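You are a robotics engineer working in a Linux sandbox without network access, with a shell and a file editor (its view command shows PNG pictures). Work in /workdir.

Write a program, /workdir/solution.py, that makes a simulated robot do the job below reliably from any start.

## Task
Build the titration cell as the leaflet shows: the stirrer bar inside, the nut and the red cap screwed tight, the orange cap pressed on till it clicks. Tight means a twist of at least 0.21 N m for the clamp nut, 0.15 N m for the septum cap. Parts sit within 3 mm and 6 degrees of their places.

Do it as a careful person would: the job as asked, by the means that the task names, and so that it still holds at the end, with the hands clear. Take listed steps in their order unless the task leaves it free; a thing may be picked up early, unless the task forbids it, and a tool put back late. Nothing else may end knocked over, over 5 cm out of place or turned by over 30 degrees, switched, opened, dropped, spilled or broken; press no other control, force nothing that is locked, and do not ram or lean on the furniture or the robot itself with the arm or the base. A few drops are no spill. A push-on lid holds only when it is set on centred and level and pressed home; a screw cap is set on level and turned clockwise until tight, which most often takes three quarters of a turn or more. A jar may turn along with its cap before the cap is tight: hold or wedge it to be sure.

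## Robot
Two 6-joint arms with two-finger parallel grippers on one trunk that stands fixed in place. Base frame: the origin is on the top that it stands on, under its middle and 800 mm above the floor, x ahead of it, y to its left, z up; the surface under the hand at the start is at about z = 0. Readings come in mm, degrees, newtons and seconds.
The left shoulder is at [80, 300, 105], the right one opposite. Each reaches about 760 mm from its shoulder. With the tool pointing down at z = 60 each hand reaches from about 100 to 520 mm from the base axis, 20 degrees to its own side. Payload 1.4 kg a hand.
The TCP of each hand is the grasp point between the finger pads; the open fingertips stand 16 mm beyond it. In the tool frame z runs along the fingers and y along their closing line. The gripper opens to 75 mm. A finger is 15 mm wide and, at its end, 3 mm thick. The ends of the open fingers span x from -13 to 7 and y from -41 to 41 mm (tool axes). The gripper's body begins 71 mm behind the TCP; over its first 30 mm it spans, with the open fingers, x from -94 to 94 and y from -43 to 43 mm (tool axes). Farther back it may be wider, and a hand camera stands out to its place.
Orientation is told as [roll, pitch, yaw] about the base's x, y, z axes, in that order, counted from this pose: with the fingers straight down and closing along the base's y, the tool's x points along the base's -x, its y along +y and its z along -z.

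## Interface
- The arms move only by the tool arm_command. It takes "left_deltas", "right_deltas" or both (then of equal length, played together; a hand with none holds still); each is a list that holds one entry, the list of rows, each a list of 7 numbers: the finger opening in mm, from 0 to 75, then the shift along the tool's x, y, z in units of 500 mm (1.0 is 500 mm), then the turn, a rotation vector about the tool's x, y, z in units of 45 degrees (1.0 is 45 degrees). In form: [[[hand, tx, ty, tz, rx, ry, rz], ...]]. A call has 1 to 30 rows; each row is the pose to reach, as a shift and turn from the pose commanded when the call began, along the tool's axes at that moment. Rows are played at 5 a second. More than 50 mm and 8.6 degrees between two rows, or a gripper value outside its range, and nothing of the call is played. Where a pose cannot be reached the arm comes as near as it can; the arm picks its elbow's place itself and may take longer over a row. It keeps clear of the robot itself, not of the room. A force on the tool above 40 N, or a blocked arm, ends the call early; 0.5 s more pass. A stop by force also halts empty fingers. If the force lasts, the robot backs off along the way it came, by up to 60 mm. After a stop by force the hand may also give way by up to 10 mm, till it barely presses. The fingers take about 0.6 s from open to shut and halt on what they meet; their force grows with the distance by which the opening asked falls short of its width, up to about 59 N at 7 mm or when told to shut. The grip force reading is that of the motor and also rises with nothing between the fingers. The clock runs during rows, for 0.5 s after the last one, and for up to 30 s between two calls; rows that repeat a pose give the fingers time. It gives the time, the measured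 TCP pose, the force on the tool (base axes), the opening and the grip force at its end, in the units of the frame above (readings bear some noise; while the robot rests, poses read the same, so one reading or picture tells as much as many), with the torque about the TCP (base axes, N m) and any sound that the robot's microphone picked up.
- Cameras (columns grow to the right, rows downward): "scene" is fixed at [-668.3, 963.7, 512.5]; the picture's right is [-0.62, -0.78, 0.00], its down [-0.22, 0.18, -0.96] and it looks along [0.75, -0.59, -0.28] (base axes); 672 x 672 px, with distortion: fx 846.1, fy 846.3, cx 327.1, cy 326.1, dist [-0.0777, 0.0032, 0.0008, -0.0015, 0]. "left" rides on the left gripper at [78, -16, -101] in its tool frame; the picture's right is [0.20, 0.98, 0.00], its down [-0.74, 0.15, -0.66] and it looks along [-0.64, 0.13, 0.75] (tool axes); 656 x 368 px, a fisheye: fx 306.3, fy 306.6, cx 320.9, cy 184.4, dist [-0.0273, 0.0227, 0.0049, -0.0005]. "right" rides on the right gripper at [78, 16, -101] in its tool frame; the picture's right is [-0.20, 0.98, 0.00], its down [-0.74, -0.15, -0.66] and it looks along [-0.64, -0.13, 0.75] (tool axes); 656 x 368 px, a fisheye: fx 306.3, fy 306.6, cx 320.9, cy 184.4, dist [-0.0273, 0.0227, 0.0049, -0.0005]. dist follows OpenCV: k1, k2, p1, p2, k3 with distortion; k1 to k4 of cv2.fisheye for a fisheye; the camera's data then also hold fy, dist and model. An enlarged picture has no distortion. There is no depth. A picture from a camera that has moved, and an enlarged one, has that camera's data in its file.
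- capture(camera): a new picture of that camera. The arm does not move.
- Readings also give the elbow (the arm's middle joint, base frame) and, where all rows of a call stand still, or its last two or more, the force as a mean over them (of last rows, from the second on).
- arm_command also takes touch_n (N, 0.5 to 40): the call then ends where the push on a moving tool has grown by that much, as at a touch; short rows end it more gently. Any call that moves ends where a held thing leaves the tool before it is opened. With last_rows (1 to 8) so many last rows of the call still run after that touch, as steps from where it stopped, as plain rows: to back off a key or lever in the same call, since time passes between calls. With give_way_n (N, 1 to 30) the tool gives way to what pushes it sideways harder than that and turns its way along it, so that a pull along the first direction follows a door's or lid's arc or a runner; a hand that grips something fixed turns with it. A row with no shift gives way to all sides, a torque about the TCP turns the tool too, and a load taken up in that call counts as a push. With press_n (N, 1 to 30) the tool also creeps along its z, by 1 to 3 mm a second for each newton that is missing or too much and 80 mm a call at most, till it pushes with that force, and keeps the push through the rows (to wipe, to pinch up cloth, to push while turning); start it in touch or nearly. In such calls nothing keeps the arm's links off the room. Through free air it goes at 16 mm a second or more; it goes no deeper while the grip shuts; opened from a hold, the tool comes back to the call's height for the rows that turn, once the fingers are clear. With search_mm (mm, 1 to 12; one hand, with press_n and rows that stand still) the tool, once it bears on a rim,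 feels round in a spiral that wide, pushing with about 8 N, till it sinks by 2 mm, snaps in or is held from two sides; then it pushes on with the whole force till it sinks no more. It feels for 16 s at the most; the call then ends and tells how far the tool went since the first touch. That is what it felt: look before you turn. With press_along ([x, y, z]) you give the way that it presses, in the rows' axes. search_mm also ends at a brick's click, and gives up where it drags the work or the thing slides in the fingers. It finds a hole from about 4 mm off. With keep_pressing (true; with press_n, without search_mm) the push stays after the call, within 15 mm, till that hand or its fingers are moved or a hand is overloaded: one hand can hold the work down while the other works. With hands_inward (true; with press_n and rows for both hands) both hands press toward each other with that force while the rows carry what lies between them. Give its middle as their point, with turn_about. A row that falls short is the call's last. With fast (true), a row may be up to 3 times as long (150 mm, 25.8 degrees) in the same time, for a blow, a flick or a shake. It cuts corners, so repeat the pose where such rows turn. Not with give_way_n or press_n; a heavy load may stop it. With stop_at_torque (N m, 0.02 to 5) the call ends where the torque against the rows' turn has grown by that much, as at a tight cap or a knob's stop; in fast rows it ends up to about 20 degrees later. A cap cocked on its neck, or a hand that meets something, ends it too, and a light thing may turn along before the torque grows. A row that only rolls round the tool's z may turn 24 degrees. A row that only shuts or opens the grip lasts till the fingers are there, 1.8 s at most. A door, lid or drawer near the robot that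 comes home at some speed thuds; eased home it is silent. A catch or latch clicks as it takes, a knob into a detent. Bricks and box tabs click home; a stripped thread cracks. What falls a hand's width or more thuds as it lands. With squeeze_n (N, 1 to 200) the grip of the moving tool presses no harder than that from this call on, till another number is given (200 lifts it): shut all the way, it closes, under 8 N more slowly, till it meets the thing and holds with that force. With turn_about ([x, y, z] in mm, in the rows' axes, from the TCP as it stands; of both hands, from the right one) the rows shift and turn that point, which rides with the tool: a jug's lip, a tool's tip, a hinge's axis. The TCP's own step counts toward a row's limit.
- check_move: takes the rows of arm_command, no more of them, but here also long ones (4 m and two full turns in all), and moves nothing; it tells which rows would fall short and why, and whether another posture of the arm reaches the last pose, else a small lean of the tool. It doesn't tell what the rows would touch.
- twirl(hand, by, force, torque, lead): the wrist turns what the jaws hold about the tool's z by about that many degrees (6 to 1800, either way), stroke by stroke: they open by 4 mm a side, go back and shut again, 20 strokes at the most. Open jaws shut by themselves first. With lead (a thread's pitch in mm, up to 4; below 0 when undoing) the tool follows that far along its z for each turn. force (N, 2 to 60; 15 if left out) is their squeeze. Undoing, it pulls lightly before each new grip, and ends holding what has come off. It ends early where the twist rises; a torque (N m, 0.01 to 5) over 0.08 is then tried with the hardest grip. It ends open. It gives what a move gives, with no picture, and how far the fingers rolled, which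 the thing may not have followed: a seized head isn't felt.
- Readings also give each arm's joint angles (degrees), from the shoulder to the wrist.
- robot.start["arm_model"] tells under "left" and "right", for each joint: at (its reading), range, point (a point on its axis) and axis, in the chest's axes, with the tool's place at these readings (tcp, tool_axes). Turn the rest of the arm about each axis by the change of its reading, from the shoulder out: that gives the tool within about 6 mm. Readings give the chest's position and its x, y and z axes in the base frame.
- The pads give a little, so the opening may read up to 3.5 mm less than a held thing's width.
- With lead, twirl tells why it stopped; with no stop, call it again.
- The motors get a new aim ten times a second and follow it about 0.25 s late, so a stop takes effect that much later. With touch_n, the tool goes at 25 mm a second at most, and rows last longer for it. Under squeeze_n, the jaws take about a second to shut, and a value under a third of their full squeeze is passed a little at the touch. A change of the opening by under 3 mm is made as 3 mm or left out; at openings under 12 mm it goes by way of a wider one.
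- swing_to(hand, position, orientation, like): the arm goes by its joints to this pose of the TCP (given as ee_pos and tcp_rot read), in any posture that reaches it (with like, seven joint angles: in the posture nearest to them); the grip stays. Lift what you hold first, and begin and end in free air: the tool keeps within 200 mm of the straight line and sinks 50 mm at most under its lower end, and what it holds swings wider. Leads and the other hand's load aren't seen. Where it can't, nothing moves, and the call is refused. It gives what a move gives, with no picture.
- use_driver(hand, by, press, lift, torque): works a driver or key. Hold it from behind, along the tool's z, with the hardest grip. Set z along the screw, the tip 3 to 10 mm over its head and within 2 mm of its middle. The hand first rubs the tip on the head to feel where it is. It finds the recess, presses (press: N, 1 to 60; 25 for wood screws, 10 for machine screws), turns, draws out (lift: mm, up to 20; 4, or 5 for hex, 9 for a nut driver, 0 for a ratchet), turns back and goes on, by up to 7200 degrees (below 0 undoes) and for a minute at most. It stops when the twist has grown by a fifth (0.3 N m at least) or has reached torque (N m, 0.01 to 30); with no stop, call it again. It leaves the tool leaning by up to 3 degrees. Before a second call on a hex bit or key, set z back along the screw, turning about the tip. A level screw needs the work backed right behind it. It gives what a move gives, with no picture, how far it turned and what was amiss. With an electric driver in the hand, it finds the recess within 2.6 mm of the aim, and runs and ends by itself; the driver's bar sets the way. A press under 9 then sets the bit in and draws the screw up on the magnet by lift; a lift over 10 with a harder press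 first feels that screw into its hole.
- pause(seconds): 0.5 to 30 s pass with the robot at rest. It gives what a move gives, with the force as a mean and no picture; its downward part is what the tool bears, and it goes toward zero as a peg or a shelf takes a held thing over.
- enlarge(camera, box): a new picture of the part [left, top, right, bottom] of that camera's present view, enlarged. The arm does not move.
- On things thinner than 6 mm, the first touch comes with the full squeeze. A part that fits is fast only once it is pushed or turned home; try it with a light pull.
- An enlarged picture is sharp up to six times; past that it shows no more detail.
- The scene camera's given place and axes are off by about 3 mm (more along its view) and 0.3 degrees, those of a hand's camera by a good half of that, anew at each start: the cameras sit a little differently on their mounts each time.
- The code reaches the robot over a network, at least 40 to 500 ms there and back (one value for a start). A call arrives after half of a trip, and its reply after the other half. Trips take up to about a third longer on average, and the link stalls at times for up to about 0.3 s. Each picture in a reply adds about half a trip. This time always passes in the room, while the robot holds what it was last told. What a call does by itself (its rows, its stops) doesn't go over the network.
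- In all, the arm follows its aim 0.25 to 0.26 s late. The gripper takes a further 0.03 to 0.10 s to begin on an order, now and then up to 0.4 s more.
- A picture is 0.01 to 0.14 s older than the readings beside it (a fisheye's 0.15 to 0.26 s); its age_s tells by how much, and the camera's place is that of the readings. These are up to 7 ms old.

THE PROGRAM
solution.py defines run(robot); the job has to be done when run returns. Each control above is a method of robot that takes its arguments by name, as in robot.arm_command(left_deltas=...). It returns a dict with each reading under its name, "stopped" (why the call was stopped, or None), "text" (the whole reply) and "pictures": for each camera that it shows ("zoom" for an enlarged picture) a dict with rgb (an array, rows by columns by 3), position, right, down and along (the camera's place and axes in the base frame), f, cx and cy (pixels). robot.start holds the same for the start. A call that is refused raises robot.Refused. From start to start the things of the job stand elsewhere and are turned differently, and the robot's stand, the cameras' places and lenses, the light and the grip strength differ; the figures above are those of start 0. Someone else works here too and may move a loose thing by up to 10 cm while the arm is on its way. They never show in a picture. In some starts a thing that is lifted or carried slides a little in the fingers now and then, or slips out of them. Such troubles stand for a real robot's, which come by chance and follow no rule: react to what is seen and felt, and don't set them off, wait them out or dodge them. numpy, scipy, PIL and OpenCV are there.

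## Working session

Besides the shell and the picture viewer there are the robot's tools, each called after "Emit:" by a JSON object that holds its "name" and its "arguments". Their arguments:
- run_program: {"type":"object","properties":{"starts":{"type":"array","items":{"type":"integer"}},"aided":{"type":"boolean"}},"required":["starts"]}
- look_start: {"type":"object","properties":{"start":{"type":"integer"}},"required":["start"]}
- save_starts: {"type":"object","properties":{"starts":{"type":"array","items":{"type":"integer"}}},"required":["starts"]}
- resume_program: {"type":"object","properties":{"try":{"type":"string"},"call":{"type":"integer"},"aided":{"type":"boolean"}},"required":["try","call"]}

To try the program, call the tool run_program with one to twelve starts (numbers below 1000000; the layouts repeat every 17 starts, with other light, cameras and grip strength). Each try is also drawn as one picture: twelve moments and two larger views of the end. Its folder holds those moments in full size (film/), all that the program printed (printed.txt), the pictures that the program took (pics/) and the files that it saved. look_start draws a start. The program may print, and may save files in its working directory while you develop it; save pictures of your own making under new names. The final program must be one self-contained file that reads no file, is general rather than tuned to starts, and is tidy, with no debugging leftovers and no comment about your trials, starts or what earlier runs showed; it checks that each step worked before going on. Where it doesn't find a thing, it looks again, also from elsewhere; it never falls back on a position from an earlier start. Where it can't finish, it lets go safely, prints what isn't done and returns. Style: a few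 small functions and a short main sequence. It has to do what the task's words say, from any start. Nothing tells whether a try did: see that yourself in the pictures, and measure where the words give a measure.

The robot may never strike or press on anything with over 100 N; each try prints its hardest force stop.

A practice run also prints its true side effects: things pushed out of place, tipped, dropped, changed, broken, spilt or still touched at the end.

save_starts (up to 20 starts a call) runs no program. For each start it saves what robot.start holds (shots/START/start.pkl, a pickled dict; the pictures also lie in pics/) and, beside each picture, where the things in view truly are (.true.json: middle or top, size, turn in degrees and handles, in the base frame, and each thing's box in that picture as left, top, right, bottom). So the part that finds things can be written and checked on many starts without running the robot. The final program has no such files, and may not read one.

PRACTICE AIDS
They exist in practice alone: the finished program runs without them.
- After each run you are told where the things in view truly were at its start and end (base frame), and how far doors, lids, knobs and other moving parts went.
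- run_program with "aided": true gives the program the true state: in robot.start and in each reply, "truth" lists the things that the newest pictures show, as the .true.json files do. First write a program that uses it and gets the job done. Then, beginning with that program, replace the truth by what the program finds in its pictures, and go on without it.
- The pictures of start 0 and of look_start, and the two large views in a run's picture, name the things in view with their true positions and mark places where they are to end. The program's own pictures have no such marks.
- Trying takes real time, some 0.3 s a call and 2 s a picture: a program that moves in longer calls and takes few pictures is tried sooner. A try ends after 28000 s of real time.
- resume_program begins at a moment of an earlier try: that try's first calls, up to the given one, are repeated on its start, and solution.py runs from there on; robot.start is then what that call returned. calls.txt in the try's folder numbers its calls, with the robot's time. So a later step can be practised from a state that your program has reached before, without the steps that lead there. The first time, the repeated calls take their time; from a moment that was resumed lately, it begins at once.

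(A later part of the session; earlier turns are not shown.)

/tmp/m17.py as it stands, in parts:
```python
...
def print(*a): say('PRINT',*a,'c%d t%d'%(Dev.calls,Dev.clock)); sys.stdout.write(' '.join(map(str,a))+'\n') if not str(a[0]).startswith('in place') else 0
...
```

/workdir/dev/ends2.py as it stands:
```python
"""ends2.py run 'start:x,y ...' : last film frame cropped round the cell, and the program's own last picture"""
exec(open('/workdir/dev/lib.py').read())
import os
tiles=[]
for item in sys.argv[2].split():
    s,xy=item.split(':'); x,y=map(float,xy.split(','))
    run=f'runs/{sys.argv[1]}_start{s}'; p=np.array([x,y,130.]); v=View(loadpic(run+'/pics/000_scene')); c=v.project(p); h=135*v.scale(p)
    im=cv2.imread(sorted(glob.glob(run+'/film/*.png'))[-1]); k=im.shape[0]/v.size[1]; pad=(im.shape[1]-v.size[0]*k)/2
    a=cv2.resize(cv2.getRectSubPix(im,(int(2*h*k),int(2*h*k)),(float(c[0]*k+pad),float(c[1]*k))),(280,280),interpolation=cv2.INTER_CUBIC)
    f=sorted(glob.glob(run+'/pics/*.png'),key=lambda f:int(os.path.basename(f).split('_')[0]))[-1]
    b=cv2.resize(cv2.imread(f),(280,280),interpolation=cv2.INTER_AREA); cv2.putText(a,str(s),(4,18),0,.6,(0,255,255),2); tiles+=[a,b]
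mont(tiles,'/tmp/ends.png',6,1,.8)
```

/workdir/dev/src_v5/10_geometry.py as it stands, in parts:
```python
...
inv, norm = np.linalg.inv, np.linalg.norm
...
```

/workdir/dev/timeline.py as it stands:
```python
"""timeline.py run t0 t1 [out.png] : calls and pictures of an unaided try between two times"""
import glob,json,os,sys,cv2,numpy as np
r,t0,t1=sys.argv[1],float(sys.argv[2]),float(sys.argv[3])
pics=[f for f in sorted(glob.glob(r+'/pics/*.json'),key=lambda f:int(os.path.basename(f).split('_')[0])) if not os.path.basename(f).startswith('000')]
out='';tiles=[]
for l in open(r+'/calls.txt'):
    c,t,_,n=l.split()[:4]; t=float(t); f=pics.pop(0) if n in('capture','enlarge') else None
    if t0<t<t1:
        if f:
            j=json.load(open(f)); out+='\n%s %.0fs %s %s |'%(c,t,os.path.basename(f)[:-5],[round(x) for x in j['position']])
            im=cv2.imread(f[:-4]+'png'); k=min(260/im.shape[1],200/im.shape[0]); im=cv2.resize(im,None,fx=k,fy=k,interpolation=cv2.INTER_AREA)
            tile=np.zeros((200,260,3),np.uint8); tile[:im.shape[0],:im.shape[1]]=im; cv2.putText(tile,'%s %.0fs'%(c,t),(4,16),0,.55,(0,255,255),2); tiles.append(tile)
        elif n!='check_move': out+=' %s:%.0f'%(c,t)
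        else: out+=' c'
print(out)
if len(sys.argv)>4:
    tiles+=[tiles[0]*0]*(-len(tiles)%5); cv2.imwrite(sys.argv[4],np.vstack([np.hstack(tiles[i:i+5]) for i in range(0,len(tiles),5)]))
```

View /tmp/tl.png

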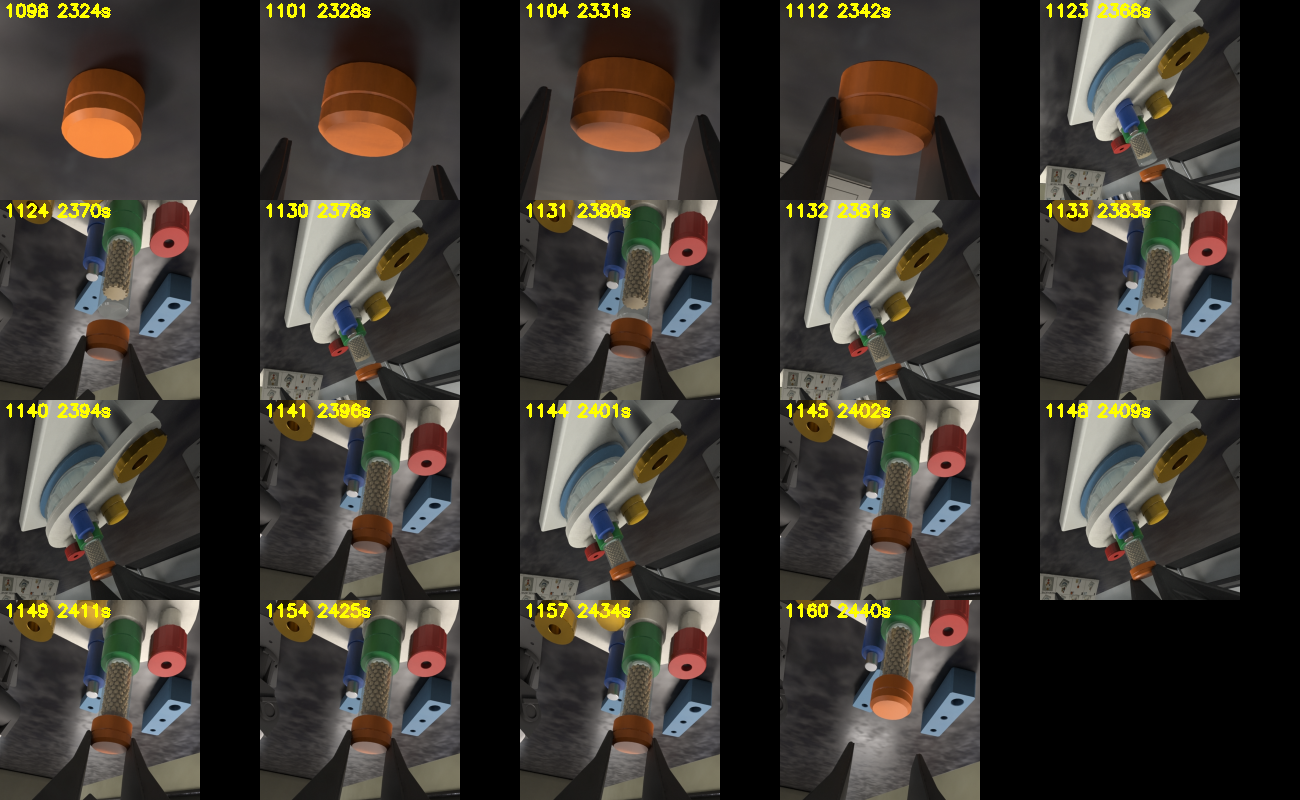

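Emit:
{"name": "run_program", "arguments": {"starts": [463,464,465,466,467,468,469,470,478,479]}}

```text
start 463: the program ran to its end; ended at 3315 s after 1481 calls; force stops 0; side effects: none; picture: runs/043_start463/film.png
truly, at the start (base frame, mm): titration stand middle [304.0, 15.0, 67.0], turned 10.0 degrees; cell lid middle [376.0, 271.0, 24.0], turned -25.0 degrees; septum middle [301.0, -192.0, 8.0], turned 99.0 degrees; yellow stopper middle [188.0, -255.0, 9.0], turned 95.0 degrees; blue indicator electrode middle [367.0, -204.0, 65.0], turned -83.0 degrees; green generator electrode middle [507.0, -133.0, 49.0], turned 115.0 degrees; drying tube middle [374.0, -260.0, 69.0], turned -83.0 degrees; clamp nut middle [183.0, 175.0, 9.0], turned -96.0 degrees; septum cap middle [299.0, 152.0, 11.0], turned -164.0 degrees; drying tube cap middle [128.0, -45.0, 8.0], turned 93.0 degrees; electrode holder middle [367.0, -204.0, 25.0], turned -83.0 degrees; leaflet middle [578.0, 368.0, 133.0], turned -91.0 degrees; stopper holder middle [250.0, -188.0, 11.0], turned -82.0 degrees
truly, at the end (base frame, mm): titration stand middle [304.0, 15.0, 67.0], turned 10.0 degrees; cell lid middle [303.0, 20.0, 129.0], turned 10.0 degrees; stirrer bar middle [312.0, 2.0, 50.0], turned -38.0 degrees; septum middle [311.0, -26.0, 154.0], turned 59.0 degrees; yellow stopper middle [324.0, 28.0, 140.0], turned 12.0 degrees; blue indicator electrode middle [281.0, 21.0, 121.0], turned -52.0 degrees; green generator electrode middle [306.0, 4.0, 121.0], turned -145.0 degrees; drying tube middle [306.0, 4.0, 189.0], turned -43.0 degrees; clamp nut middle [294.0, 70.0, 135.0], turned 162.0 degrees; septum cap middle [311.0, -26.0, 155.0], turned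 174.0 degrees; drying tube cap middle [306.0, 4.0, 219.0], turned 145.0 degrees; stopper holder middle [250.0, -188.0, 11.0], turned -82.0 degrees; electrode holder middle [367.0, -204.0, 25.0], turned -83.0 degrees; leaflet middle [578.0, 368.0, 133.0], turned -91.0 degrees
in place: stirrer bar
in place: lid
tight: clamp nut, 0.43 N m
in place: clamp nut
the septum is not where it was
in place: septum
tight: red cap, 0.36 N m
in place: red cap
the yellow stopper slipped out of the fingers
in place: yellow stopper
in place: blue electrode
in place: green electrode
in place: drying tube
clicked: orange cap
in place: orange cap

start 464: the program ran to its end; ended at 2771 s after 1267 calls; force stops 0; side effects: none; picture: runs/043_start464/film.png
truly, at the start (base frame, mm): titration stand middle [316.0, -57.0, 67.0], turned -81.0 degrees; cell lid middle [263.0, 214.0, 24.0], turned 179.0 degrees; stirrer bar middle [110.0, -176.0, 15.0], turned 9.0 degrees; septum middle [160.0, -476.0, 8.0], turned -97.0 degrees; yellow stopper middle [129.0, -137.0, 16.0], turned 117.0 degrees; blue indicator electrode middle [396.0, -325.0, 65.0], turned -68.0 degrees; green generator electrode middle [214.0, -213.0, 49.0], turned -78.0 degrees; drying tube middle [425.0, -371.0, 69.0], turned -58.0 degrees; clamp nut middle [63.0, -120.0, 9.0], turned 79.0 degrees; septum cap middle [260.0, 59.0, 11.0], turned 35.0 degrees; drying tube cap middle [152.0, 205.0, 8.0], turned -19.0 degrees; electrode holder middle [395.0, -325.0, 25.0], turned -57.0 degrees; stopper holder middle [210.0, -340.0, 11.0], turned -90.0 degrees; leaflet middle [532.0, 97.0, 133.0], turned -90.0 degrees
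truly, at the end (base frame, mm): titration stand middle [316.0, -57.0, 67.0], turned -81.0 degrees; cell lid middle [323.0, -56.0, 129.0], turned -80.0 degrees; stirrer bar middle [298.0, -65.0, 50.0], turned -52.0 degrees; yellow stopper middle [330.0, -77.0, 140.0], turned 138.0 degrees; blue indicator electrode middle [323.0, -34.0, 121.0], turned -26.0 degrees; green generator electrode middle [307.0, -59.0, 121.0], turned -114.0 degrees; drying tube middle [307.0, -59.0, 189.0], turned -7.0 degrees; clamp nut middle [371.0, -48.0, 135.0], turned 85.0 degrees; septum cap middle [276.0, -64.0, 156.0], turned 23.0 degrees; drying tube cap middle [307.0, -59.0, 219.0], turned 34.0 degrees; stopper holder middle [210.0, -340.0, 11.0], turned -90.0 degrees; electrode holder middle [395.0, -325.0, 25.0], turned -57.0 degrees
in place: stirrer bar
in place: lid
tight: clamp nut, 0.40 N m
in place: clamp nut
in place: septum
tight: red cap, 0.36 N m
in place: red cap
in place: yellow stopper
in place: blue electrode
the green electrode slipped out of the fingers
in place: green electrode
in place: drying tube
clicked: orange cap
in place: orange cap

start 465: the program ran to its end; ended at 3043 s after 1312 calls; force stops 0; side effects: none; picture: runs/043_start465/film.png
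truly, at the start (base frame, mm): titration stand middle [353.0, -87.0, 67.0], turned -166.0 degrees; cell lid middle [339.0, 112.0, 24.0], turned -162.0 degrees; stirrer bar middle [187.0, -424.0, 15.0], turned -121.0 degrees; septum middle [170.0, -372.0, 8.0], turned 27.0 degrees; yellow stopper middle [290.0, -260.0, 16.0], turned 104.0 degrees; blue indicator electrode middle [478.0, -353.0, 65.0], turned -96.0 degrees; green generator electrode middle [311.0, -493.0, 49.0], turned 23.0 degrees; drying tube middle [472.0, -409.0, 69.0], turned -96.0 degrees; clamp nut middle [192.0, -93.0, 9.0], turned -179.0 degrees; septum cap middle [437.0, 162.0, 11.0], turned -22.0 degrees; drying tube cap middle [195.0, 69.0, 8.0], turned -97.0 degrees; leaflet middle [581.0, 155.0, 133.0], turned -89.0 degrees; stopper holder middle [260.0, -390.0, 11.0], turned -90.0 degrees; electrode holder middle [478.0, -353.0, 25.0], turned -96.0 degrees
truly, at the end (base frame, mm): titration stand middle [354.0, -88.0, 67.0], turned -166.0 degrees; cell lid middle [355.0, -93.0, 129.0], turned -166.0 degrees; stirrer bar middle [343.0, -84.0, 50.0], turned -55.0 degrees; septum middle [344.0, -48.0, 154.0], turned 152.0 degrees; yellow stopper middle [335.0, -102.0, 140.0], turned 153.0 degrees; blue indicator electrode middle [378.0, -92.0, 121.0], turned -51.0 degrees; green generator electrode middle [351.0, -78.0, 121.0], turned 158.0 degrees; drying tube middle [351.0, -78.0, 189.0], turned -44.0 degrees; clamp nut middle [367.0, -142.0, 135.0], turned 141.0 degrees; septum cap middle [344.0, -48.0, 155.0], turned -67.0 degrees; drying tube cap middle [351.0, -78.0, 219.0], turned -115.0 degrees; stopper holder middle [260.0, -390.0, 11.0], turned -90.0 degrees; electrode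 holder middle [478.0, -353.0, 25.0], turned -96.0 degrees
in place: stirrer bar
in place: lid
tight: clamp nut, 0.41 N m
in place: clamp nut
in place: septum
tight: red cap, 0.47 N m
in place: red cap
the yellow stopper is not where it was
in place: yellow stopper
in place: blue electrode
in place: green electrode
in place: drying tube
clicked: orange cap
in place: orange cap

start 466: the program ran to its end; ended at 2482 s after 1244 calls; force stops 0; side effects: none; picture: runs/043_start466/film.png
truly, at the start (base frame, mm): titration stand middle [346.0, 80.0, 67.0], turned -86.0 degrees; cell lid middle [356.0, 272.0, 24.0], turned -92.0 degrees; stirrer bar middle [228.0, 56.0, 15.0], turned 67.0 degrees; septum middle [309.0, -330.0, 8.0], turned -23.0 degrees; yellow stopper middle [134.0, -157.0, 16.0], turned 24.0 degrees; blue indicator electrode middle [489.0, -64.0, 65.0], turned -89.0 degrees; green generator electrode middle [232.0, -37.0, 49.0], turned -76.0 degrees; drying tube middle [490.0, -120.0, 69.0], turned -89.0 degrees; clamp nut middle [242.0, 242.0, 9.0], turned -34.0 degrees; septum cap middle [419.0, 368.0, 11.0], turned 90.0 degrees; drying tube cap middle [323.0, 434.0, 8.0], turned 144.0 degrees; leaflet middle [572.0, 343.0, 133.0], turned -90.0 degrees; stopper holder middle [260.0, -190.0, 11.0], turned -90.0 degrees; electrode holder middle [489.0, -64.0, 25.0], turned -89.0 degrees
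truly, at the end (base frame, mm): titration stand middle [346.0, 79.0, 67.0], turned -86.0 degrees; cell lid middle [352.0, 80.0, 129.0], turned -86.0 degrees; stirrer bar middle [328.0, 85.0, 50.0], turned -127.0 degrees; yellow stopper middle [358.0, 58.0, 140.0], turned 56.0 degrees; blue indicator electrode middle [355.0, 103.0, 121.0], turned -68.0 degrees; green generator electrode middle [336.0, 79.0, 121.0], turned -124.0 degrees; drying tube middle [336.0, 79.0, 189.0], turned -57.0 degrees; clamp nut middle [402.0, 84.0, 135.0], turned -108.0 degrees; septum cap middle [305.0, 77.0, 155.0], turned 26.0 degrees; drying tube cap middle [336.0, 79.0, 219.0], turned 88.0 degrees; stopper holder middle [260.0, -190.0, 11.0], turned -90.0 degrees; leaflet middle [572.0, 343.0, 133.0], turned -90.0 degrees
in place: stirrer bar
in place: lid
tight: clamp nut, 0.40 N m
in place: clamp nut
in place: septum
tight: red cap, 0.36 N m
in place: red cap
in place: yellow stopper
in place: blue electrode
in place: green electrode
in place: drying tube
clicked: orange cap
in place: orange cap

start 467: the program ran to its end; ended at 2419 s after 1207 calls; force stops 0; side effects: none; picture: runs/043_start467/film.png
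truly, at the start (base frame, mm): titration stand middle [366.0, -28.0, 67.0], turned 168.0 degrees; cell lid middle [197.0, 175.0, 24.0], turned 87.0 degrees; stirrer bar middle [434.0, -293.0, 15.0], turned -32.0 degrees; septum middle [182.0, -355.0, 8.0], turned -148.0 degrees; blue indicator electrode middle [345.0, -240.0, 65.0], turned -96.0 degrees; green generator electrode middle [141.0, -197.0, 49.0], turned 101.0 degrees; drying tube middle [339.0, -295.0, 69.0], turned -96.0 degrees; clamp nut middle [392.0, 331.0, 9.0], turned -4.0 degrees; septum cap middle [321.0, 367.0, 11.0], turned 38.0 degrees; drying tube cap middle [217.0, -40.0, 8.0], turned -100.0 degrees; electrode holder middle [345.0, -240.0, 25.0], turned -96.0 degrees; leaflet middle [570.0, 264.0, 133.0], turned -92.0 degrees; stopper holder middle [260.0, -290.0, 11.0], turned -90.0 degrees
truly, at the end (base frame, mm): titration stand middle [367.0, -29.0, 67.0], turned 168.0 degrees; cell lid middle [365.0, -34.0, 129.0], turned 168.0 degrees; stirrer bar middle [368.0, -20.0, 50.0], turned -41.0 degrees; septum middle [375.0, 12.0, 154.0], turned -161.0 degrees; yellow stopper middle [343.0, -33.0, 140.0], turned -117.0 degrees; blue indicator electrode middle [386.0, -42.0, 121.0], turned -68.0 degrees; green generator electrode middle [369.0, -18.0, 121.0], turned 99.0 degrees; drying tube middle [369.0, -18.0, 189.0], turned -61.0 degrees; clamp nut middle [355.0, -83.0, 135.0], turned -81.0 degrees; septum cap middle [375.0, 12.0, 156.0], turned -17.0 degrees; drying tube cap middle [369.0, -18.0, 219.0], turned -104.0 degrees; stopper holder middle [260.0, -290.0, 11.0], turned -90.0 degrees; electrode holder middle [345.0, -240.0, 25.0], turned -96.0 degrees; leaflet middle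 [570.0, 264.0, 133.0], turned -92.0 degrees
in place: stirrer bar
in place: lid
tight: clamp nut, 0.40 N m
in place: clamp nut
in place: septum
tight: red cap, 0.33 N m
in place: red cap
in place: yellow stopper
in place: blue electrode
in place: green electrode
in place: drying tube
clicked: orange cap
in place: orange cap

start 468: the program ran to its end; ended at 3379 s after 1290 calls; force stops 0; side effects: none; picture: runs/043_start468/film.png
truly, at the start (base frame, mm): titration stand middle [340.0, -150.0, 67.0], turned -90.0 degrees; cell lid middle [113.0, -129.0, 24.0], turned -155.0 degrees; stirrer bar middle [343.0, -246.0, 15.0], turned 35.0 degrees; septum middle [297.0, -313.0, 8.0], turned -13.0 degrees; yellow stopper middle [377.0, -460.0, 16.0], turned 8.0 degrees; blue indicator electrode middle [474.0, -285.0, 65.0], turned -99.0 degrees; green generator electrode middle [467.0, -153.0, 49.0], turned -96.0 degrees; drying tube middle [465.0, -341.0, 69.0], turned -99.0 degrees; clamp nut middle [568.0, -96.0, 9.0], turned -27.0 degrees; septum cap middle [329.0, 254.0, 11.0], turned -113.0 degrees; drying tube cap middle [197.0, -341.0, 8.0], turned -161.0 degrees; electrode holder middle [473.0, -285.0, 25.0], turned -99.0 degrees; stopper holder middle [260.0, -390.0, 11.0], turned -90.0 degrees; leaflet middle [582.0, 167.0, 133.0], turned -89.0 degrees
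truly, at the end (base frame, mm): titration stand middle [340.0, -150.0, 67.0], turned -90.0 degrees; cell lid middle [347.0, -151.0, 129.0], turned -90.0 degrees; stirrer bar middle [327.0, -152.0, 50.0], turned 119.0 degrees; yellow stopper middle [351.0, -173.0, 140.0], turned 10.0 degrees; blue indicator electrode middle [351.0, -129.0, 121.0], turned -89.0 degrees; green generator electrode middle [331.0, -150.0, 121.0], turned -156.0 degrees; drying tube middle [331.0, -150.0, 189.0], turned -68.0 degrees; clamp nut middle [396.0, -150.0, 135.0], turned -2.0 degrees; septum cap middle [300.0, -150.0, 155.0], turned -159.0 degrees; drying tube cap middle [331.0, -150.0, 219.0], turned -60.0 degrees; stopper holder middle [260.0, -390.0, 11.0], turned -90.0 degrees; electrode holder middle [473.0, -285.0, 25.0], turned -99.0 degrees
in place: stirrer bar
in place: lid
no hand gets at the clamp nut
the clamp nut is not where it was
tight: clamp nut, 0.40 N m
in place: clamp nut
in place: septum
tight: red cap, 0.34 N m
in place: red cap
in place: yellow stopper
in place: blue electrode
in place: green electrode
in place: drying tube
clicked: orange cap
in place: orange cap

start 469: the program ran to its end; ended at 2659 s after 1252 calls; force stops 0; side effects: none; picture: runs/043_start469/film.png
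truly, at the start (base frame, mm): titration stand middle [373.0, -35.0, 67.0], turned -29.0 degrees; cell lid middle [241.0, 205.0, 24.0], turned -33.0 degrees; stirrer bar middle [102.0, 103.0, 15.0], turned -40.0 degrees; septum middle [149.0, -310.0, 8.0], turned -60.0 degrees; yellow stopper middle [193.0, -70.0, 16.0], turned 118.0 degrees; blue indicator electrode middle [318.0, -258.0, 65.0], turned -104.0 degrees; green generator electrode middle [142.0, 71.0, 49.0], turned 34.0 degrees; drying tube middle [304.0, -312.0, 69.0], turned -104.0 degrees; clamp nut middle [232.0, 34.0, 9.0], turned 162.0 degrees; septum cap middle [276.0, 374.0, 11.0], turned 14.0 degrees; drying tube cap middle [234.0, 90.0, 8.0], turned -132.0 degrees; electrode holder middle [318.0, -258.0, 25.0], turned -104.0 degrees; leaflet middle [533.0, 329.0, 133.0], turned -90.0 degrees; stopper holder middle [210.0, -240.0, 11.0], turned -90.0 degrees
truly, at the end (base frame, mm): titration stand middle [373.0, -35.0, 67.0], turned -29.0 degrees; cell lid middle [376.0, -30.0, 129.0], turned -29.0 degrees; stirrer bar middle [359.0, -42.0, 50.0], turned -52.0 degrees; yellow stopper middle [397.0, -37.0, 140.0], turned 91.0 degrees; blue indicator electrode middle [358.0, -16.0, 121.0], turned -72.0 degrees; green generator electrode middle [368.0, -44.0, 121.0], turned 17.0 degrees; drying tube middle [368.0, -44.0, 189.0], turned -61.0 degrees; clamp nut middle [400.0, 14.0, 135.0], turned 162.0 degrees; septum cap middle [353.0, -71.0, 155.0], turned -52.0 degrees; drying tube cap middle [368.0, -44.0, 219.0], turned -139.0 degrees; electrode holder middle [318.0, -258.0, 25.0], turned -104.0 degrees; stopper holder middle [210.0, -240.0, 11.0], turned -90.0 degrees; leaflet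 middle [533.0, 329.0, 133.0], turned -90.0 degrees
in place: stirrer bar
in place: lid
tight: clamp nut, 0.41 N m
in place: clamp nut
in place: septum
the red cap is not where it was
tight: red cap, 0.36 N m
in place: red cap
in place: yellow stopper
in place: blue electrode
in place: green electrode
in place: drying tube
clicked: orange cap
in place: orange cap

start 470: the program ran to its end; ended at 2826 s after 1261 calls; force stops 0; side effects: none; picture: runs/043_start470/film.png
truly, at the start (base frame, mm): titration stand middle [194.0, -93.0, 67.0], turned -78.0 degrees; cell lid middle [135.0, 100.0, 24.0], turned 6.0 degrees; stirrer bar middle [357.0, -451.0, 15.0], turned 150.0 degrees; septum middle [299.0, -494.0, 8.0], turned 65.0 degrees; yellow stopper middle [352.0, -90.0, 16.0], turned 129.0 degrees; blue indicator electrode middle [406.0, -329.0, 65.0], turned -84.0 degrees; green generator electrode middle [333.0, 9.0, 49.0], turned -91.0 degrees; drying tube middle [412.0, -384.0, 69.0], turned -84.0 degrees; clamp nut middle [284.0, 76.0, 9.0], turned -75.0 degrees; septum cap middle [398.0, -144.0, 11.0], turned -2.0 degrees; drying tube cap middle [345.0, -171.0, 8.0], turned 96.0 degrees; leaflet middle [508.0, 224.0, 133.0], turned -88.0 degrees; stopper holder middle [210.0, -340.0, 11.0], turned -90.0 degrees; electrode holder middle [406.0, -329.0, 25.0], turned -84.0 degrees
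truly, at the end (base frame, mm): titration stand middle [194.0, -93.0, 67.0], turned -78.0 degrees; cell lid middle [201.0, -92.0, 129.0], turned -78.0 degrees; stirrer bar middle [175.0, -92.0, 50.0], turned -34.0 degrees; septum middle [155.0, -102.0, 154.0], turned -175.0 degrees; yellow stopper middle [209.0, -113.0, 140.0], turned 141.0 degrees; blue indicator electrode middle [200.0, -69.0, 121.0], turned -13.0 degrees; green generator electrode middle [185.0, -95.0, 121.0], turned -150.0 degrees; drying tube middle [186.0, -95.0, 189.0], turned -12.0 degrees; clamp nut middle [249.0, -82.0, 135.0], turned -68.0 degrees; septum cap middle [155.0, -102.0, 155.0], turned -6.0 degrees; drying tube cap middle [186.0, -95.0, 219.0], turned 121.0 degrees; stopper holder middle [210.0, -340.0, 11.0], turned -90.0 degrees; electrode holder middle [406.0, -329.0, 25.0], turned -84.0 degrees; leaflet middle [508.0, 224.0, 133.0], turned -88.0 degrees
in place: stirrer bar
in place: lid
tight: clamp nut, 0.41 N m
in place: clamp nut
in place: septum
tight: red cap, 0.38 N m
in place: red cap
in place: yellow stopper
in place: blue electrode
in place: green electrode
in place: drying tube
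clicked: orange cap
in place: orange cap

start 478: the program ran to its end; ended at 2374 s after 1196 calls; force stops 0; side effects: none; picture: runs/043_start478/film.png
truly, at the start (base frame, mm): titration stand middle [340.0, 150.0, 67.0], turned -90.0 degrees; cell lid middle [287.0, 553.0, 24.0], turned -121.0 degrees; stirrer bar middle [447.0, 149.0, 15.0], turned -32.0 degrees; septum middle [434.0, -2.0, 8.0], turned 132.0 degrees; yellow stopper middle [453.0, -150.0, 16.0], turned -166.0 degrees; blue indicator electrode middle [381.0, -110.0, 65.0], turned -91.0 degrees; green generator electrode middle [129.0, -179.0, 49.0], turned -71.0 degrees; drying tube middle [380.0, -166.0, 69.0], turned -91.0 degrees; clamp nut middle [222.0, 217.0, 9.0], turned -77.0 degrees; septum cap middle [263.0, 299.0, 11.0], turned -78.0 degrees; drying tube cap middle [375.0, 41.0, 8.0], turned -56.0 degrees; electrode holder middle [381.0, -110.0, 25.0], turned -91.0 degrees; leaflet middle [563.0, 464.0, 133.0], turned -85.0 degrees; stopper holder middle [260.0, -90.0, 11.0], turned -90.0 degrees
truly, at the end (base frame, mm): titration stand middle [340.0, 150.0, 67.0], turned -90.0 degrees; cell lid middle [346.0, 149.0, 129.0], turned -90.0 degrees; stirrer bar middle [329.0, 145.0, 50.0], turned -116.0 degrees; yellow stopper middle [350.0, 127.0, 140.0], turned -107.0 degrees; blue indicator electrode middle [350.0, 172.0, 121.0], turned -58.0 degrees; green generator electrode middle [331.0, 149.0, 121.0], turned 20.0 degrees; drying tube middle [331.0, 149.0, 189.0], turned -61.0 degrees; clamp nut middle [396.0, 150.0, 135.0], turned 2.0 degrees; septum cap middle [299.0, 149.0, 155.0], turned -148.0 degrees; drying tube cap middle [331.0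, 149.0, 219.0], turned -104.0 degrees; leaflet middle [563.0, 464.0, 133.0], turned -85.0 degrees
in place: stirrer bar
in place: lid
tight: clamp nut, 0.41 N m
in place: clamp nut
in place: septum
tight: red cap, 0.35 N m
in place: red cap
in place: yellow stopper
in place: blue electrode
in place: green electrode
in place: drying tube
clicked: orange cap
in place: orange cap

start 479: the program ran to its end; ended at 2965 s after 1395 calls; force stops 0; side effects: none; picture: runs/043_start479/film.png
truly, at the start (base frame, mm): titration stand middle [413.0, -133.0, 67.0], turned 46.0 degrees; cell lid middle [164.0, -134.0, 24.0], turned 110.0 degrees; stirrer bar middle [174.0, -418.0, 15.0], turned -109.0 degrees; septum middle [170.0, -309.0, 8.0], turned 16.0 degrees; yellow stopper middle [262.0, -258.0, 16.0], turned 120.0 degrees; blue indicator electrode middle [355.0, -371.0, 65.0], turned -105.0 degrees; green generator electrode middle [362.0, 50.0, 49.0], turned 25.0 degrees; drying tube middle [340.0, -425.0, 69.0], turned -105.0 degrees; clamp nut middle [-1.0, 147.0, 9.0], turned -30.0 degrees; septum cap middle [296.0, 45.0, 11.0], turned -119.0 degrees; drying tube cap middle [265.0, 229.0, 8.0], turned 47.0 degrees; leaflet middle [516.0, 239.0, 133.0], turned -88.0 degrees; electrode holder middle [355.0, -371.0, 25.0], turned -105.0 degrees; stopper holder middle [210.0, -340.0, 11.0], turned -90.0 degrees
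truly, at the end (base frame, mm): titration stand middle [412.0, -133.0, 67.0], turned 46.0 degrees; cell lid middle [408.0, -128.0, 129.0], turned 46.0 degrees; septum middle [442.0, -161.0, 154.0], turned 173.0 degrees; yellow stopper middle [421.0, -110.0, 140.0], turned -151.0 degrees; blue indicator electrode middle [390.0, -142.0, 121.0], turned -69.0 degrees; green generator electrode middle [420.0, -139.0, 121.0], turned -19.0 degrees; drying tube middle [420.0, -139.0, 189.0], turned -57.0 degrees; clamp nut middle [372.0, -94.0, 135.0], turned -18.0 degrees; septum cap middle [442.0, -161.0, 155.0], turned -127.0 degrees; drying tube cap middle [420.0, -139.0, 219.0], turned 4.0 degrees; electrode holder middle [355.0, -371.0, 25.0], turned -105.0 degrees; stopper holder middle [210.0, -340.0, 11.0], turned -90.0 degrees; leaflet middle [537.0, 237.0, 133.0], turned -82.0 degrees
in place: stirrer bar
in place: lid
tight: clamp nut, 0.41 N m
in place: clamp nut
in place: septum
tight: red cap, 0.34 N m
in place: red cap
in place: yellow stopper
in place: blue electrode
in place: green electrode
in place: drying tube
clicked: orange cap
in place: orange cap
```

```bash
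cd /workdir; cat > /tmp/chk2.py <<'EOF'
import numpy as np
# stand, lid, bar, stopper, blue, green, tube, nut, red, orange : end truth as reported
D={463:[(304,15,10),(303,20,10),(312,2),(324,28),(281,21),(306,4),(306,4),(294,70),(311,-26),(306,4)],
464:[(316,-57,-81),(323,-56,-80),(298,-65),(330,-77),(323,-34),(307,-59),(307,-59),(371,-48),(276,-64),(307,-59)],
465:[(354,-88,-166),(355,-93,-166),(343,-84),(335,-102),(378,-92),(351,-78),(351,-78),(367,-142),(344,-48),(351,-78)],
466:[(346,79,-86),(352,80,-86),(328,85),(358,58),(355,103),(336,79),(336,79),(402,84),(305,77),(336,79)],
467:[(367,-29,168),(365,-34,168),(368,-20),(343,-33),(386,-42),(369,-18),(369,-18),(355,-83),(375,12),(369,-18)],
468:[(340,-150,-90),(347,-151,-90),(327,-152),(351,-173),(351,-129),(331,-150),(331,-150),(396,-150),(300,-150),(331,-150)],
469:[(373,-35,-29),(376,-30,-29),(359,-42),(397,-37),(358,-16),(368,-44),(368,-44),(400,14),(353,-71),(368,-44)],
470:[(194,-93,-78),(201,-92,-78),(175,-92),(209,-113),(200,-69),(185,-95),(186,-95),(249,-82),(155,-102),(186,-95)],
478:[(340,150,-90),(346,149,-90),(329,145),(350,127),(350,172),(331,149),(331,149),(396,150),(299,149),(331,149)],
479:[(412,-133,46),(408,-128,46),(np.nan,np.nan),(421,-110),(390,-142),(420,-139),(420,-139),(372,-94),(442,-161),(420,-139)]}
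seats=[(0,16),None,(22,20),(-22,20),(0,0),(0,0),(0,66),(0,-31),(0,0)]
for s,d in D.items():
    a=np.radians(d[0][2]); R=np.array([[np.cos(a),-np.sin(a)],[np.sin(a),np.cos(a)]]); o=np.array(d[0][:2])-R@[0,9.7]
    loc=[R.T@(np.array(p[:2])-o) for p in d[1:]]
    print(s,'worst off its place %.1f mm'%max(np.linalg.norm(l-t) for l,t in zip(loc,seats) if t),'lid turn',d[1][2]-d[0][2],'bar from axis %.0f'%np.linalg.norm(loc[1]))
EOF
python3 /tmp/chk2.py; python3 dev/ends2.py 043 "463:304,15 464:316,-57 465:354,-88 466:346,79 467:367,-29 468:340,-150 469:373,-35 470:194,-93 478:340,150 479:412,-133"; python3 dev/timeline.py runs/043_start479 640 1050 /tmp/tl.png | grep -c zoom
```

```text
463 worst off its place 1.5 mm lid turn 0 bar from axis 7
464 worst off its place 0.8 mm lid turn 1 bar from axis 11
465 worst off its place 1.3 mm lid turn 0 bar from axis 10
466 worst off its place 1.4 mm lid turn 0 bar from axis 11
467 worst off its place 1.7 mm lid turn 0 bar from axis 1
468 worst off its place 1.2 mm lid turn 0 bar from axis 4
469 worst off its place 1.0 mm lid turn 0 bar from axis 9
470 worst off its place 1.5 mm lid turn 0 bar from axis 10
478 worst off its place 1.2 mm lid turn 0 bar from axis 5
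479 worst off its place 1.3 mm lid turn 0 bar from axis nan
50
```

View /tmp/ends.png

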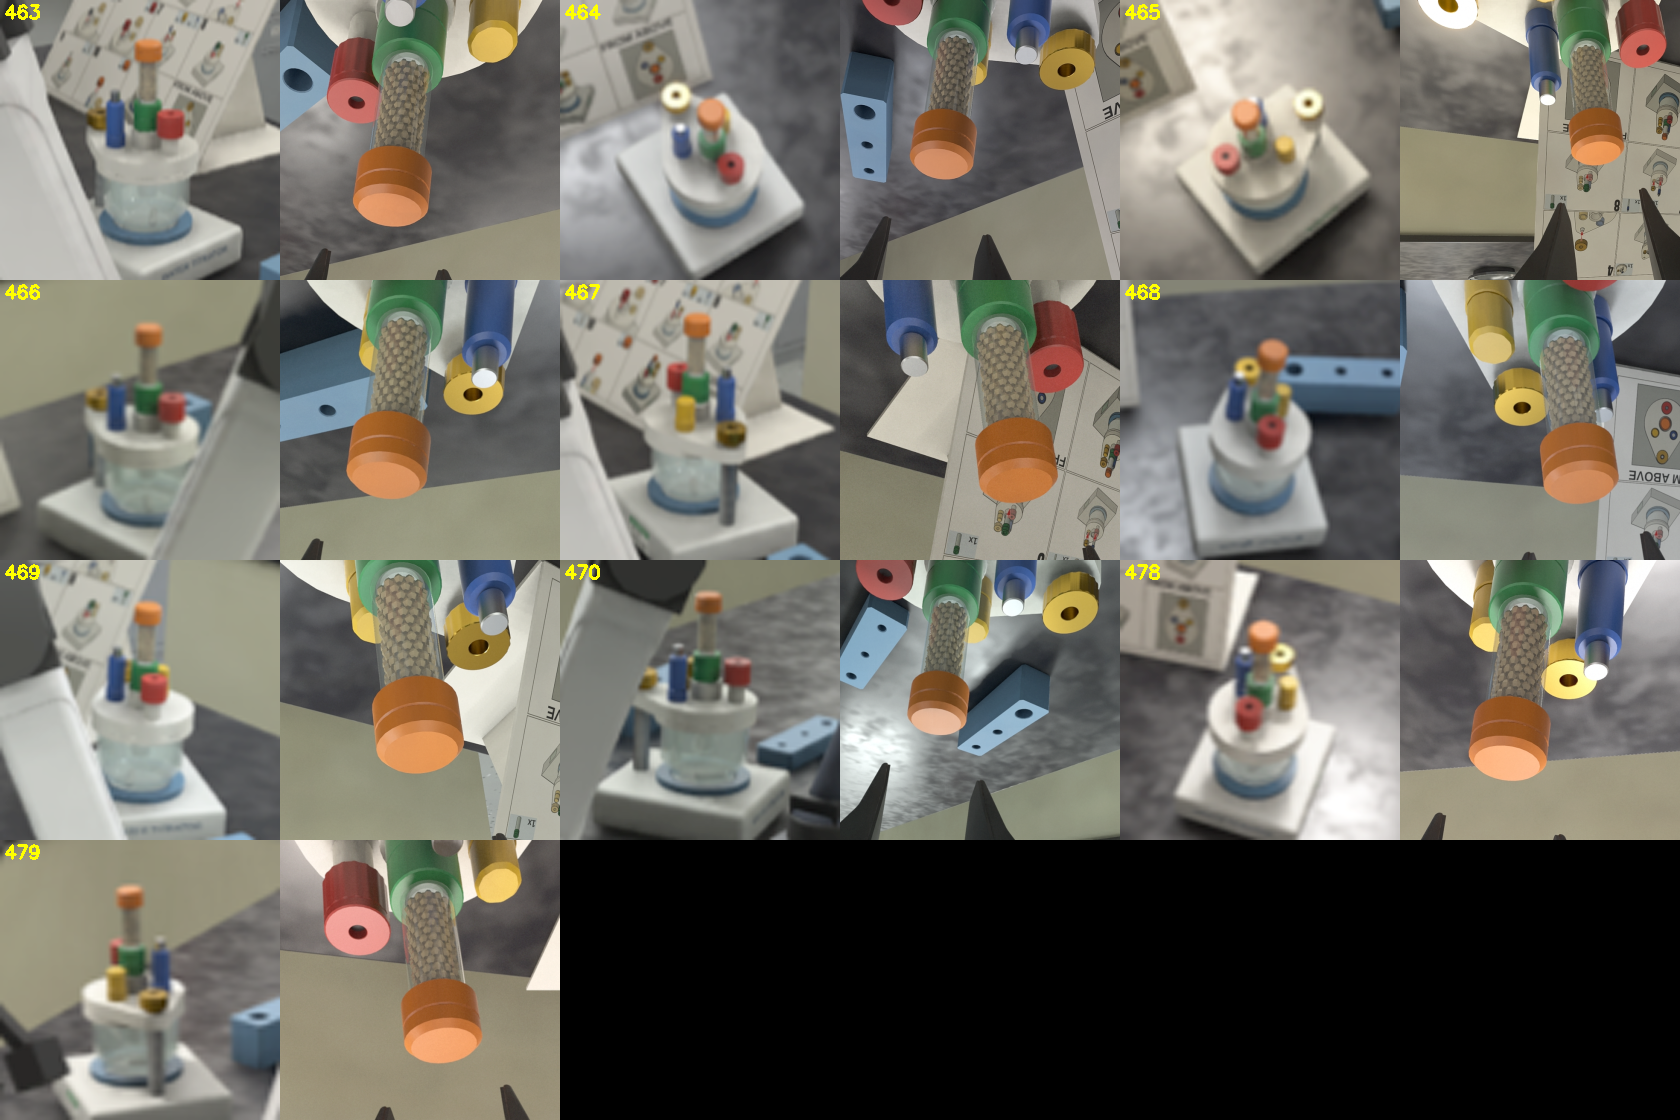

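View /tmp/tl.png

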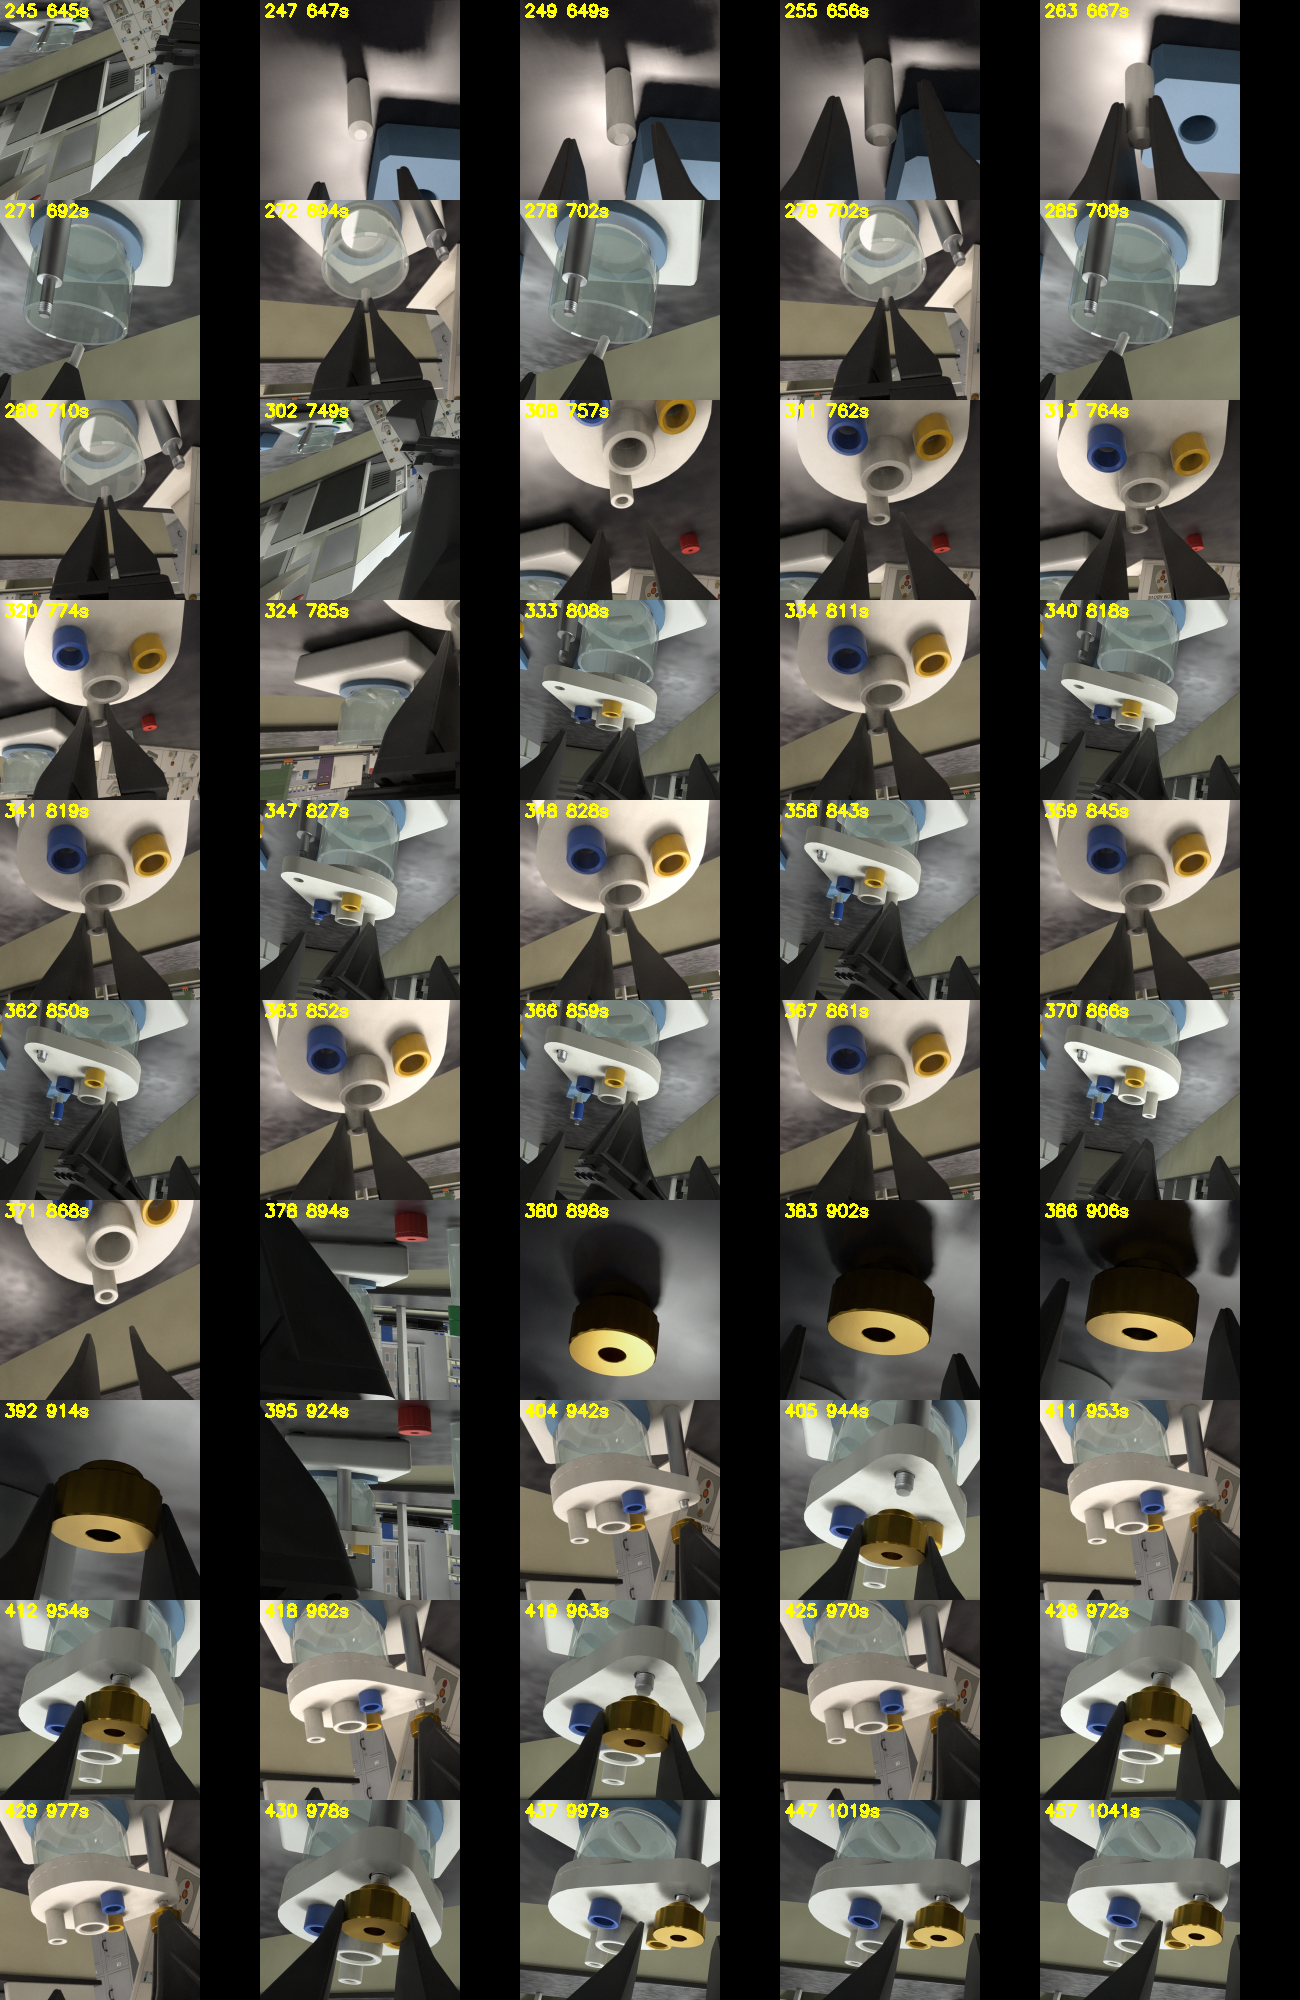

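```bash
cd /workdir && cmp solution.py dev/final_v5.py && echo same && wc -l solution.py && ls runs | tail -12 && for s in 464 466 468 469 478; do echo "== $s"; grep -n -i -E "septum|red" runs/043_start$s/printed.txt | head -20; done; cat dev/timeline.py
```

```text
same
2050 solution.py
042_start450
042_start452
043_start463
043_start464
043_start465
043_start466
043_start467
043_start468
043_start469
043_start470
043_start478
043_start479
== 464
5:in place: septum
6:tight: red cap, 0.36 N m
7:in place: red cap
== 466
5:in place: septum
6:tight: red cap, 0.36 N m
7:in place: red cap
== 468
7:in place: septum
8:tight: red cap, 0.34 N m
9:in place: red cap
== 469
5:in place: septum
6:the red cap is not where it was
7:tight: red cap, 0.36 N m
8:in place: red cap
== 478
5:in place: septum
6:tight: red cap, 0.35 N m
7:in place: red cap
"""timeline.py run t0 t1 [out.png] : calls and pictures of an unaided try between two times"""
import glob,json,os,sys,cv2,numpy as np
r,t0,t1=sys.argv[1],float(sys.argv[2]),float(sys.argv[3])
pics=[f for f in sorted(glob.glob(r+'/pics/*.json'),key=lambda f:int(os.path.basename(f).split('_')[0])) if not os.path.basename(f).startswith('000')]
out='';tiles=[]
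for l in open(r+'/calls.txt'):
    c,t,_,n=l.split()[:4]; t=float(t); f=pics.pop(0) if n in('capture','enlarge') else None
    if t0<t<t1:
        if f:
            j=json.load(open(f)); out+='\n%s %.0fs %s %s |'%(c,t,os.path.basename(f)[:-5],[round(x) for x in j['position']])
            im=cv2.imread(f[:-4]+'png'); k=min(260/im.shape[1],200/im.shape[0]); im=cv2.resize(im,None,fx=k,fy=k,interpolation=cv2.INTER_AREA)
            tile=np.zeros((200,260,3),np.uint8); tile[:im.shape[0],:im.shape[1]]=im; cv2.putText(tile,'%s %.0fs'%(c,t),(4,16),0,.55,(0,255,255),2); tiles.append(tile)
        elif n!='check_move': out+=' %s:%.0f'%(c,t)
        else: out+=' c'
print(out)
if len(sys.argv)>4:
    tiles+=[tiles[0]*0]*(-len(tiles)%5); cv2.imwrite(sys.argv[4],np.vstack([np.hstack(tiles[i:i+5]) for i in range(0,len(tiles),5)]))
```

```bash
cd /workdir && ls runs/043_start464 runs/043_start464/film; cat runs/043_start464/printed.txt; for s in 464 466 468 469 478; do tail -1 runs/043_start$s/calls.txt; done; grep -n "def .*septum\|def main\|def run" solution.py; sed -n '/^def run(/,$p' solution.py; grep -c twirl runs/043_start464/calls.txt; awk '{print $4}' runs/043_start464/calls.txt | sort | uniq -c
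```

```text
runs/043_start464:
calls.txt
film
film.png
pics
printed.txt
solution.py

runs/043_start464/film:
00_0s.png
01_58s.png
02_122s.png
03_264s.png
04_411s.png
05_644s.png
06_899s.png
07_1116s.png
08_1381s.png
09_1891s.png
10_2330s.png
11_2771s.png
in place: stirrer bar
in place: lid
tight: clamp nut, 0.40 N m
in place: clamp nut
in place: septum
tight: red cap, 0.36 N m
in place: red cap
in place: yellow stopper
in place: blue electrode
the green electrode slipped out of the fingers
in place: green electrode
in place: drying tube
clicked: orange cap
in place: orange cap
1267 2771.2 s arm_command
1244 2482.4 s arm_command
1290 3378.9 s arm_command
1252 2659.4 s arm_command
1196 2373.5 s arm_command
2032:def run(robot):
def run(robot):
    rig, todo = Rig(robot), list(STEPS)
    try:
        for side in SIDES:
            rig.shift(side, UP * 15)
            rig.park(side)
        survey(rig)
        unseen = missing(rig.world, ["stand", *STEPS])
        if unseen:
            raise Stuck(f"not found: {', '.join(unseen)}")
        while todo:
            persist(rig, todo[0])
            print("in place:", todo.pop(0))
    except Exception as trouble:  # whatever it is, the hands have to let go
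        print(f"{trouble}; not done: {', '.join(todo)}")
    try:
        free_hands(rig)
    except (Mishap, robot.Refused) as trouble:
        print(f"{trouble}; the hands may not be clear")
0
    843 arm_command
     31 capture
    107 check_move
    286 enlarge
```

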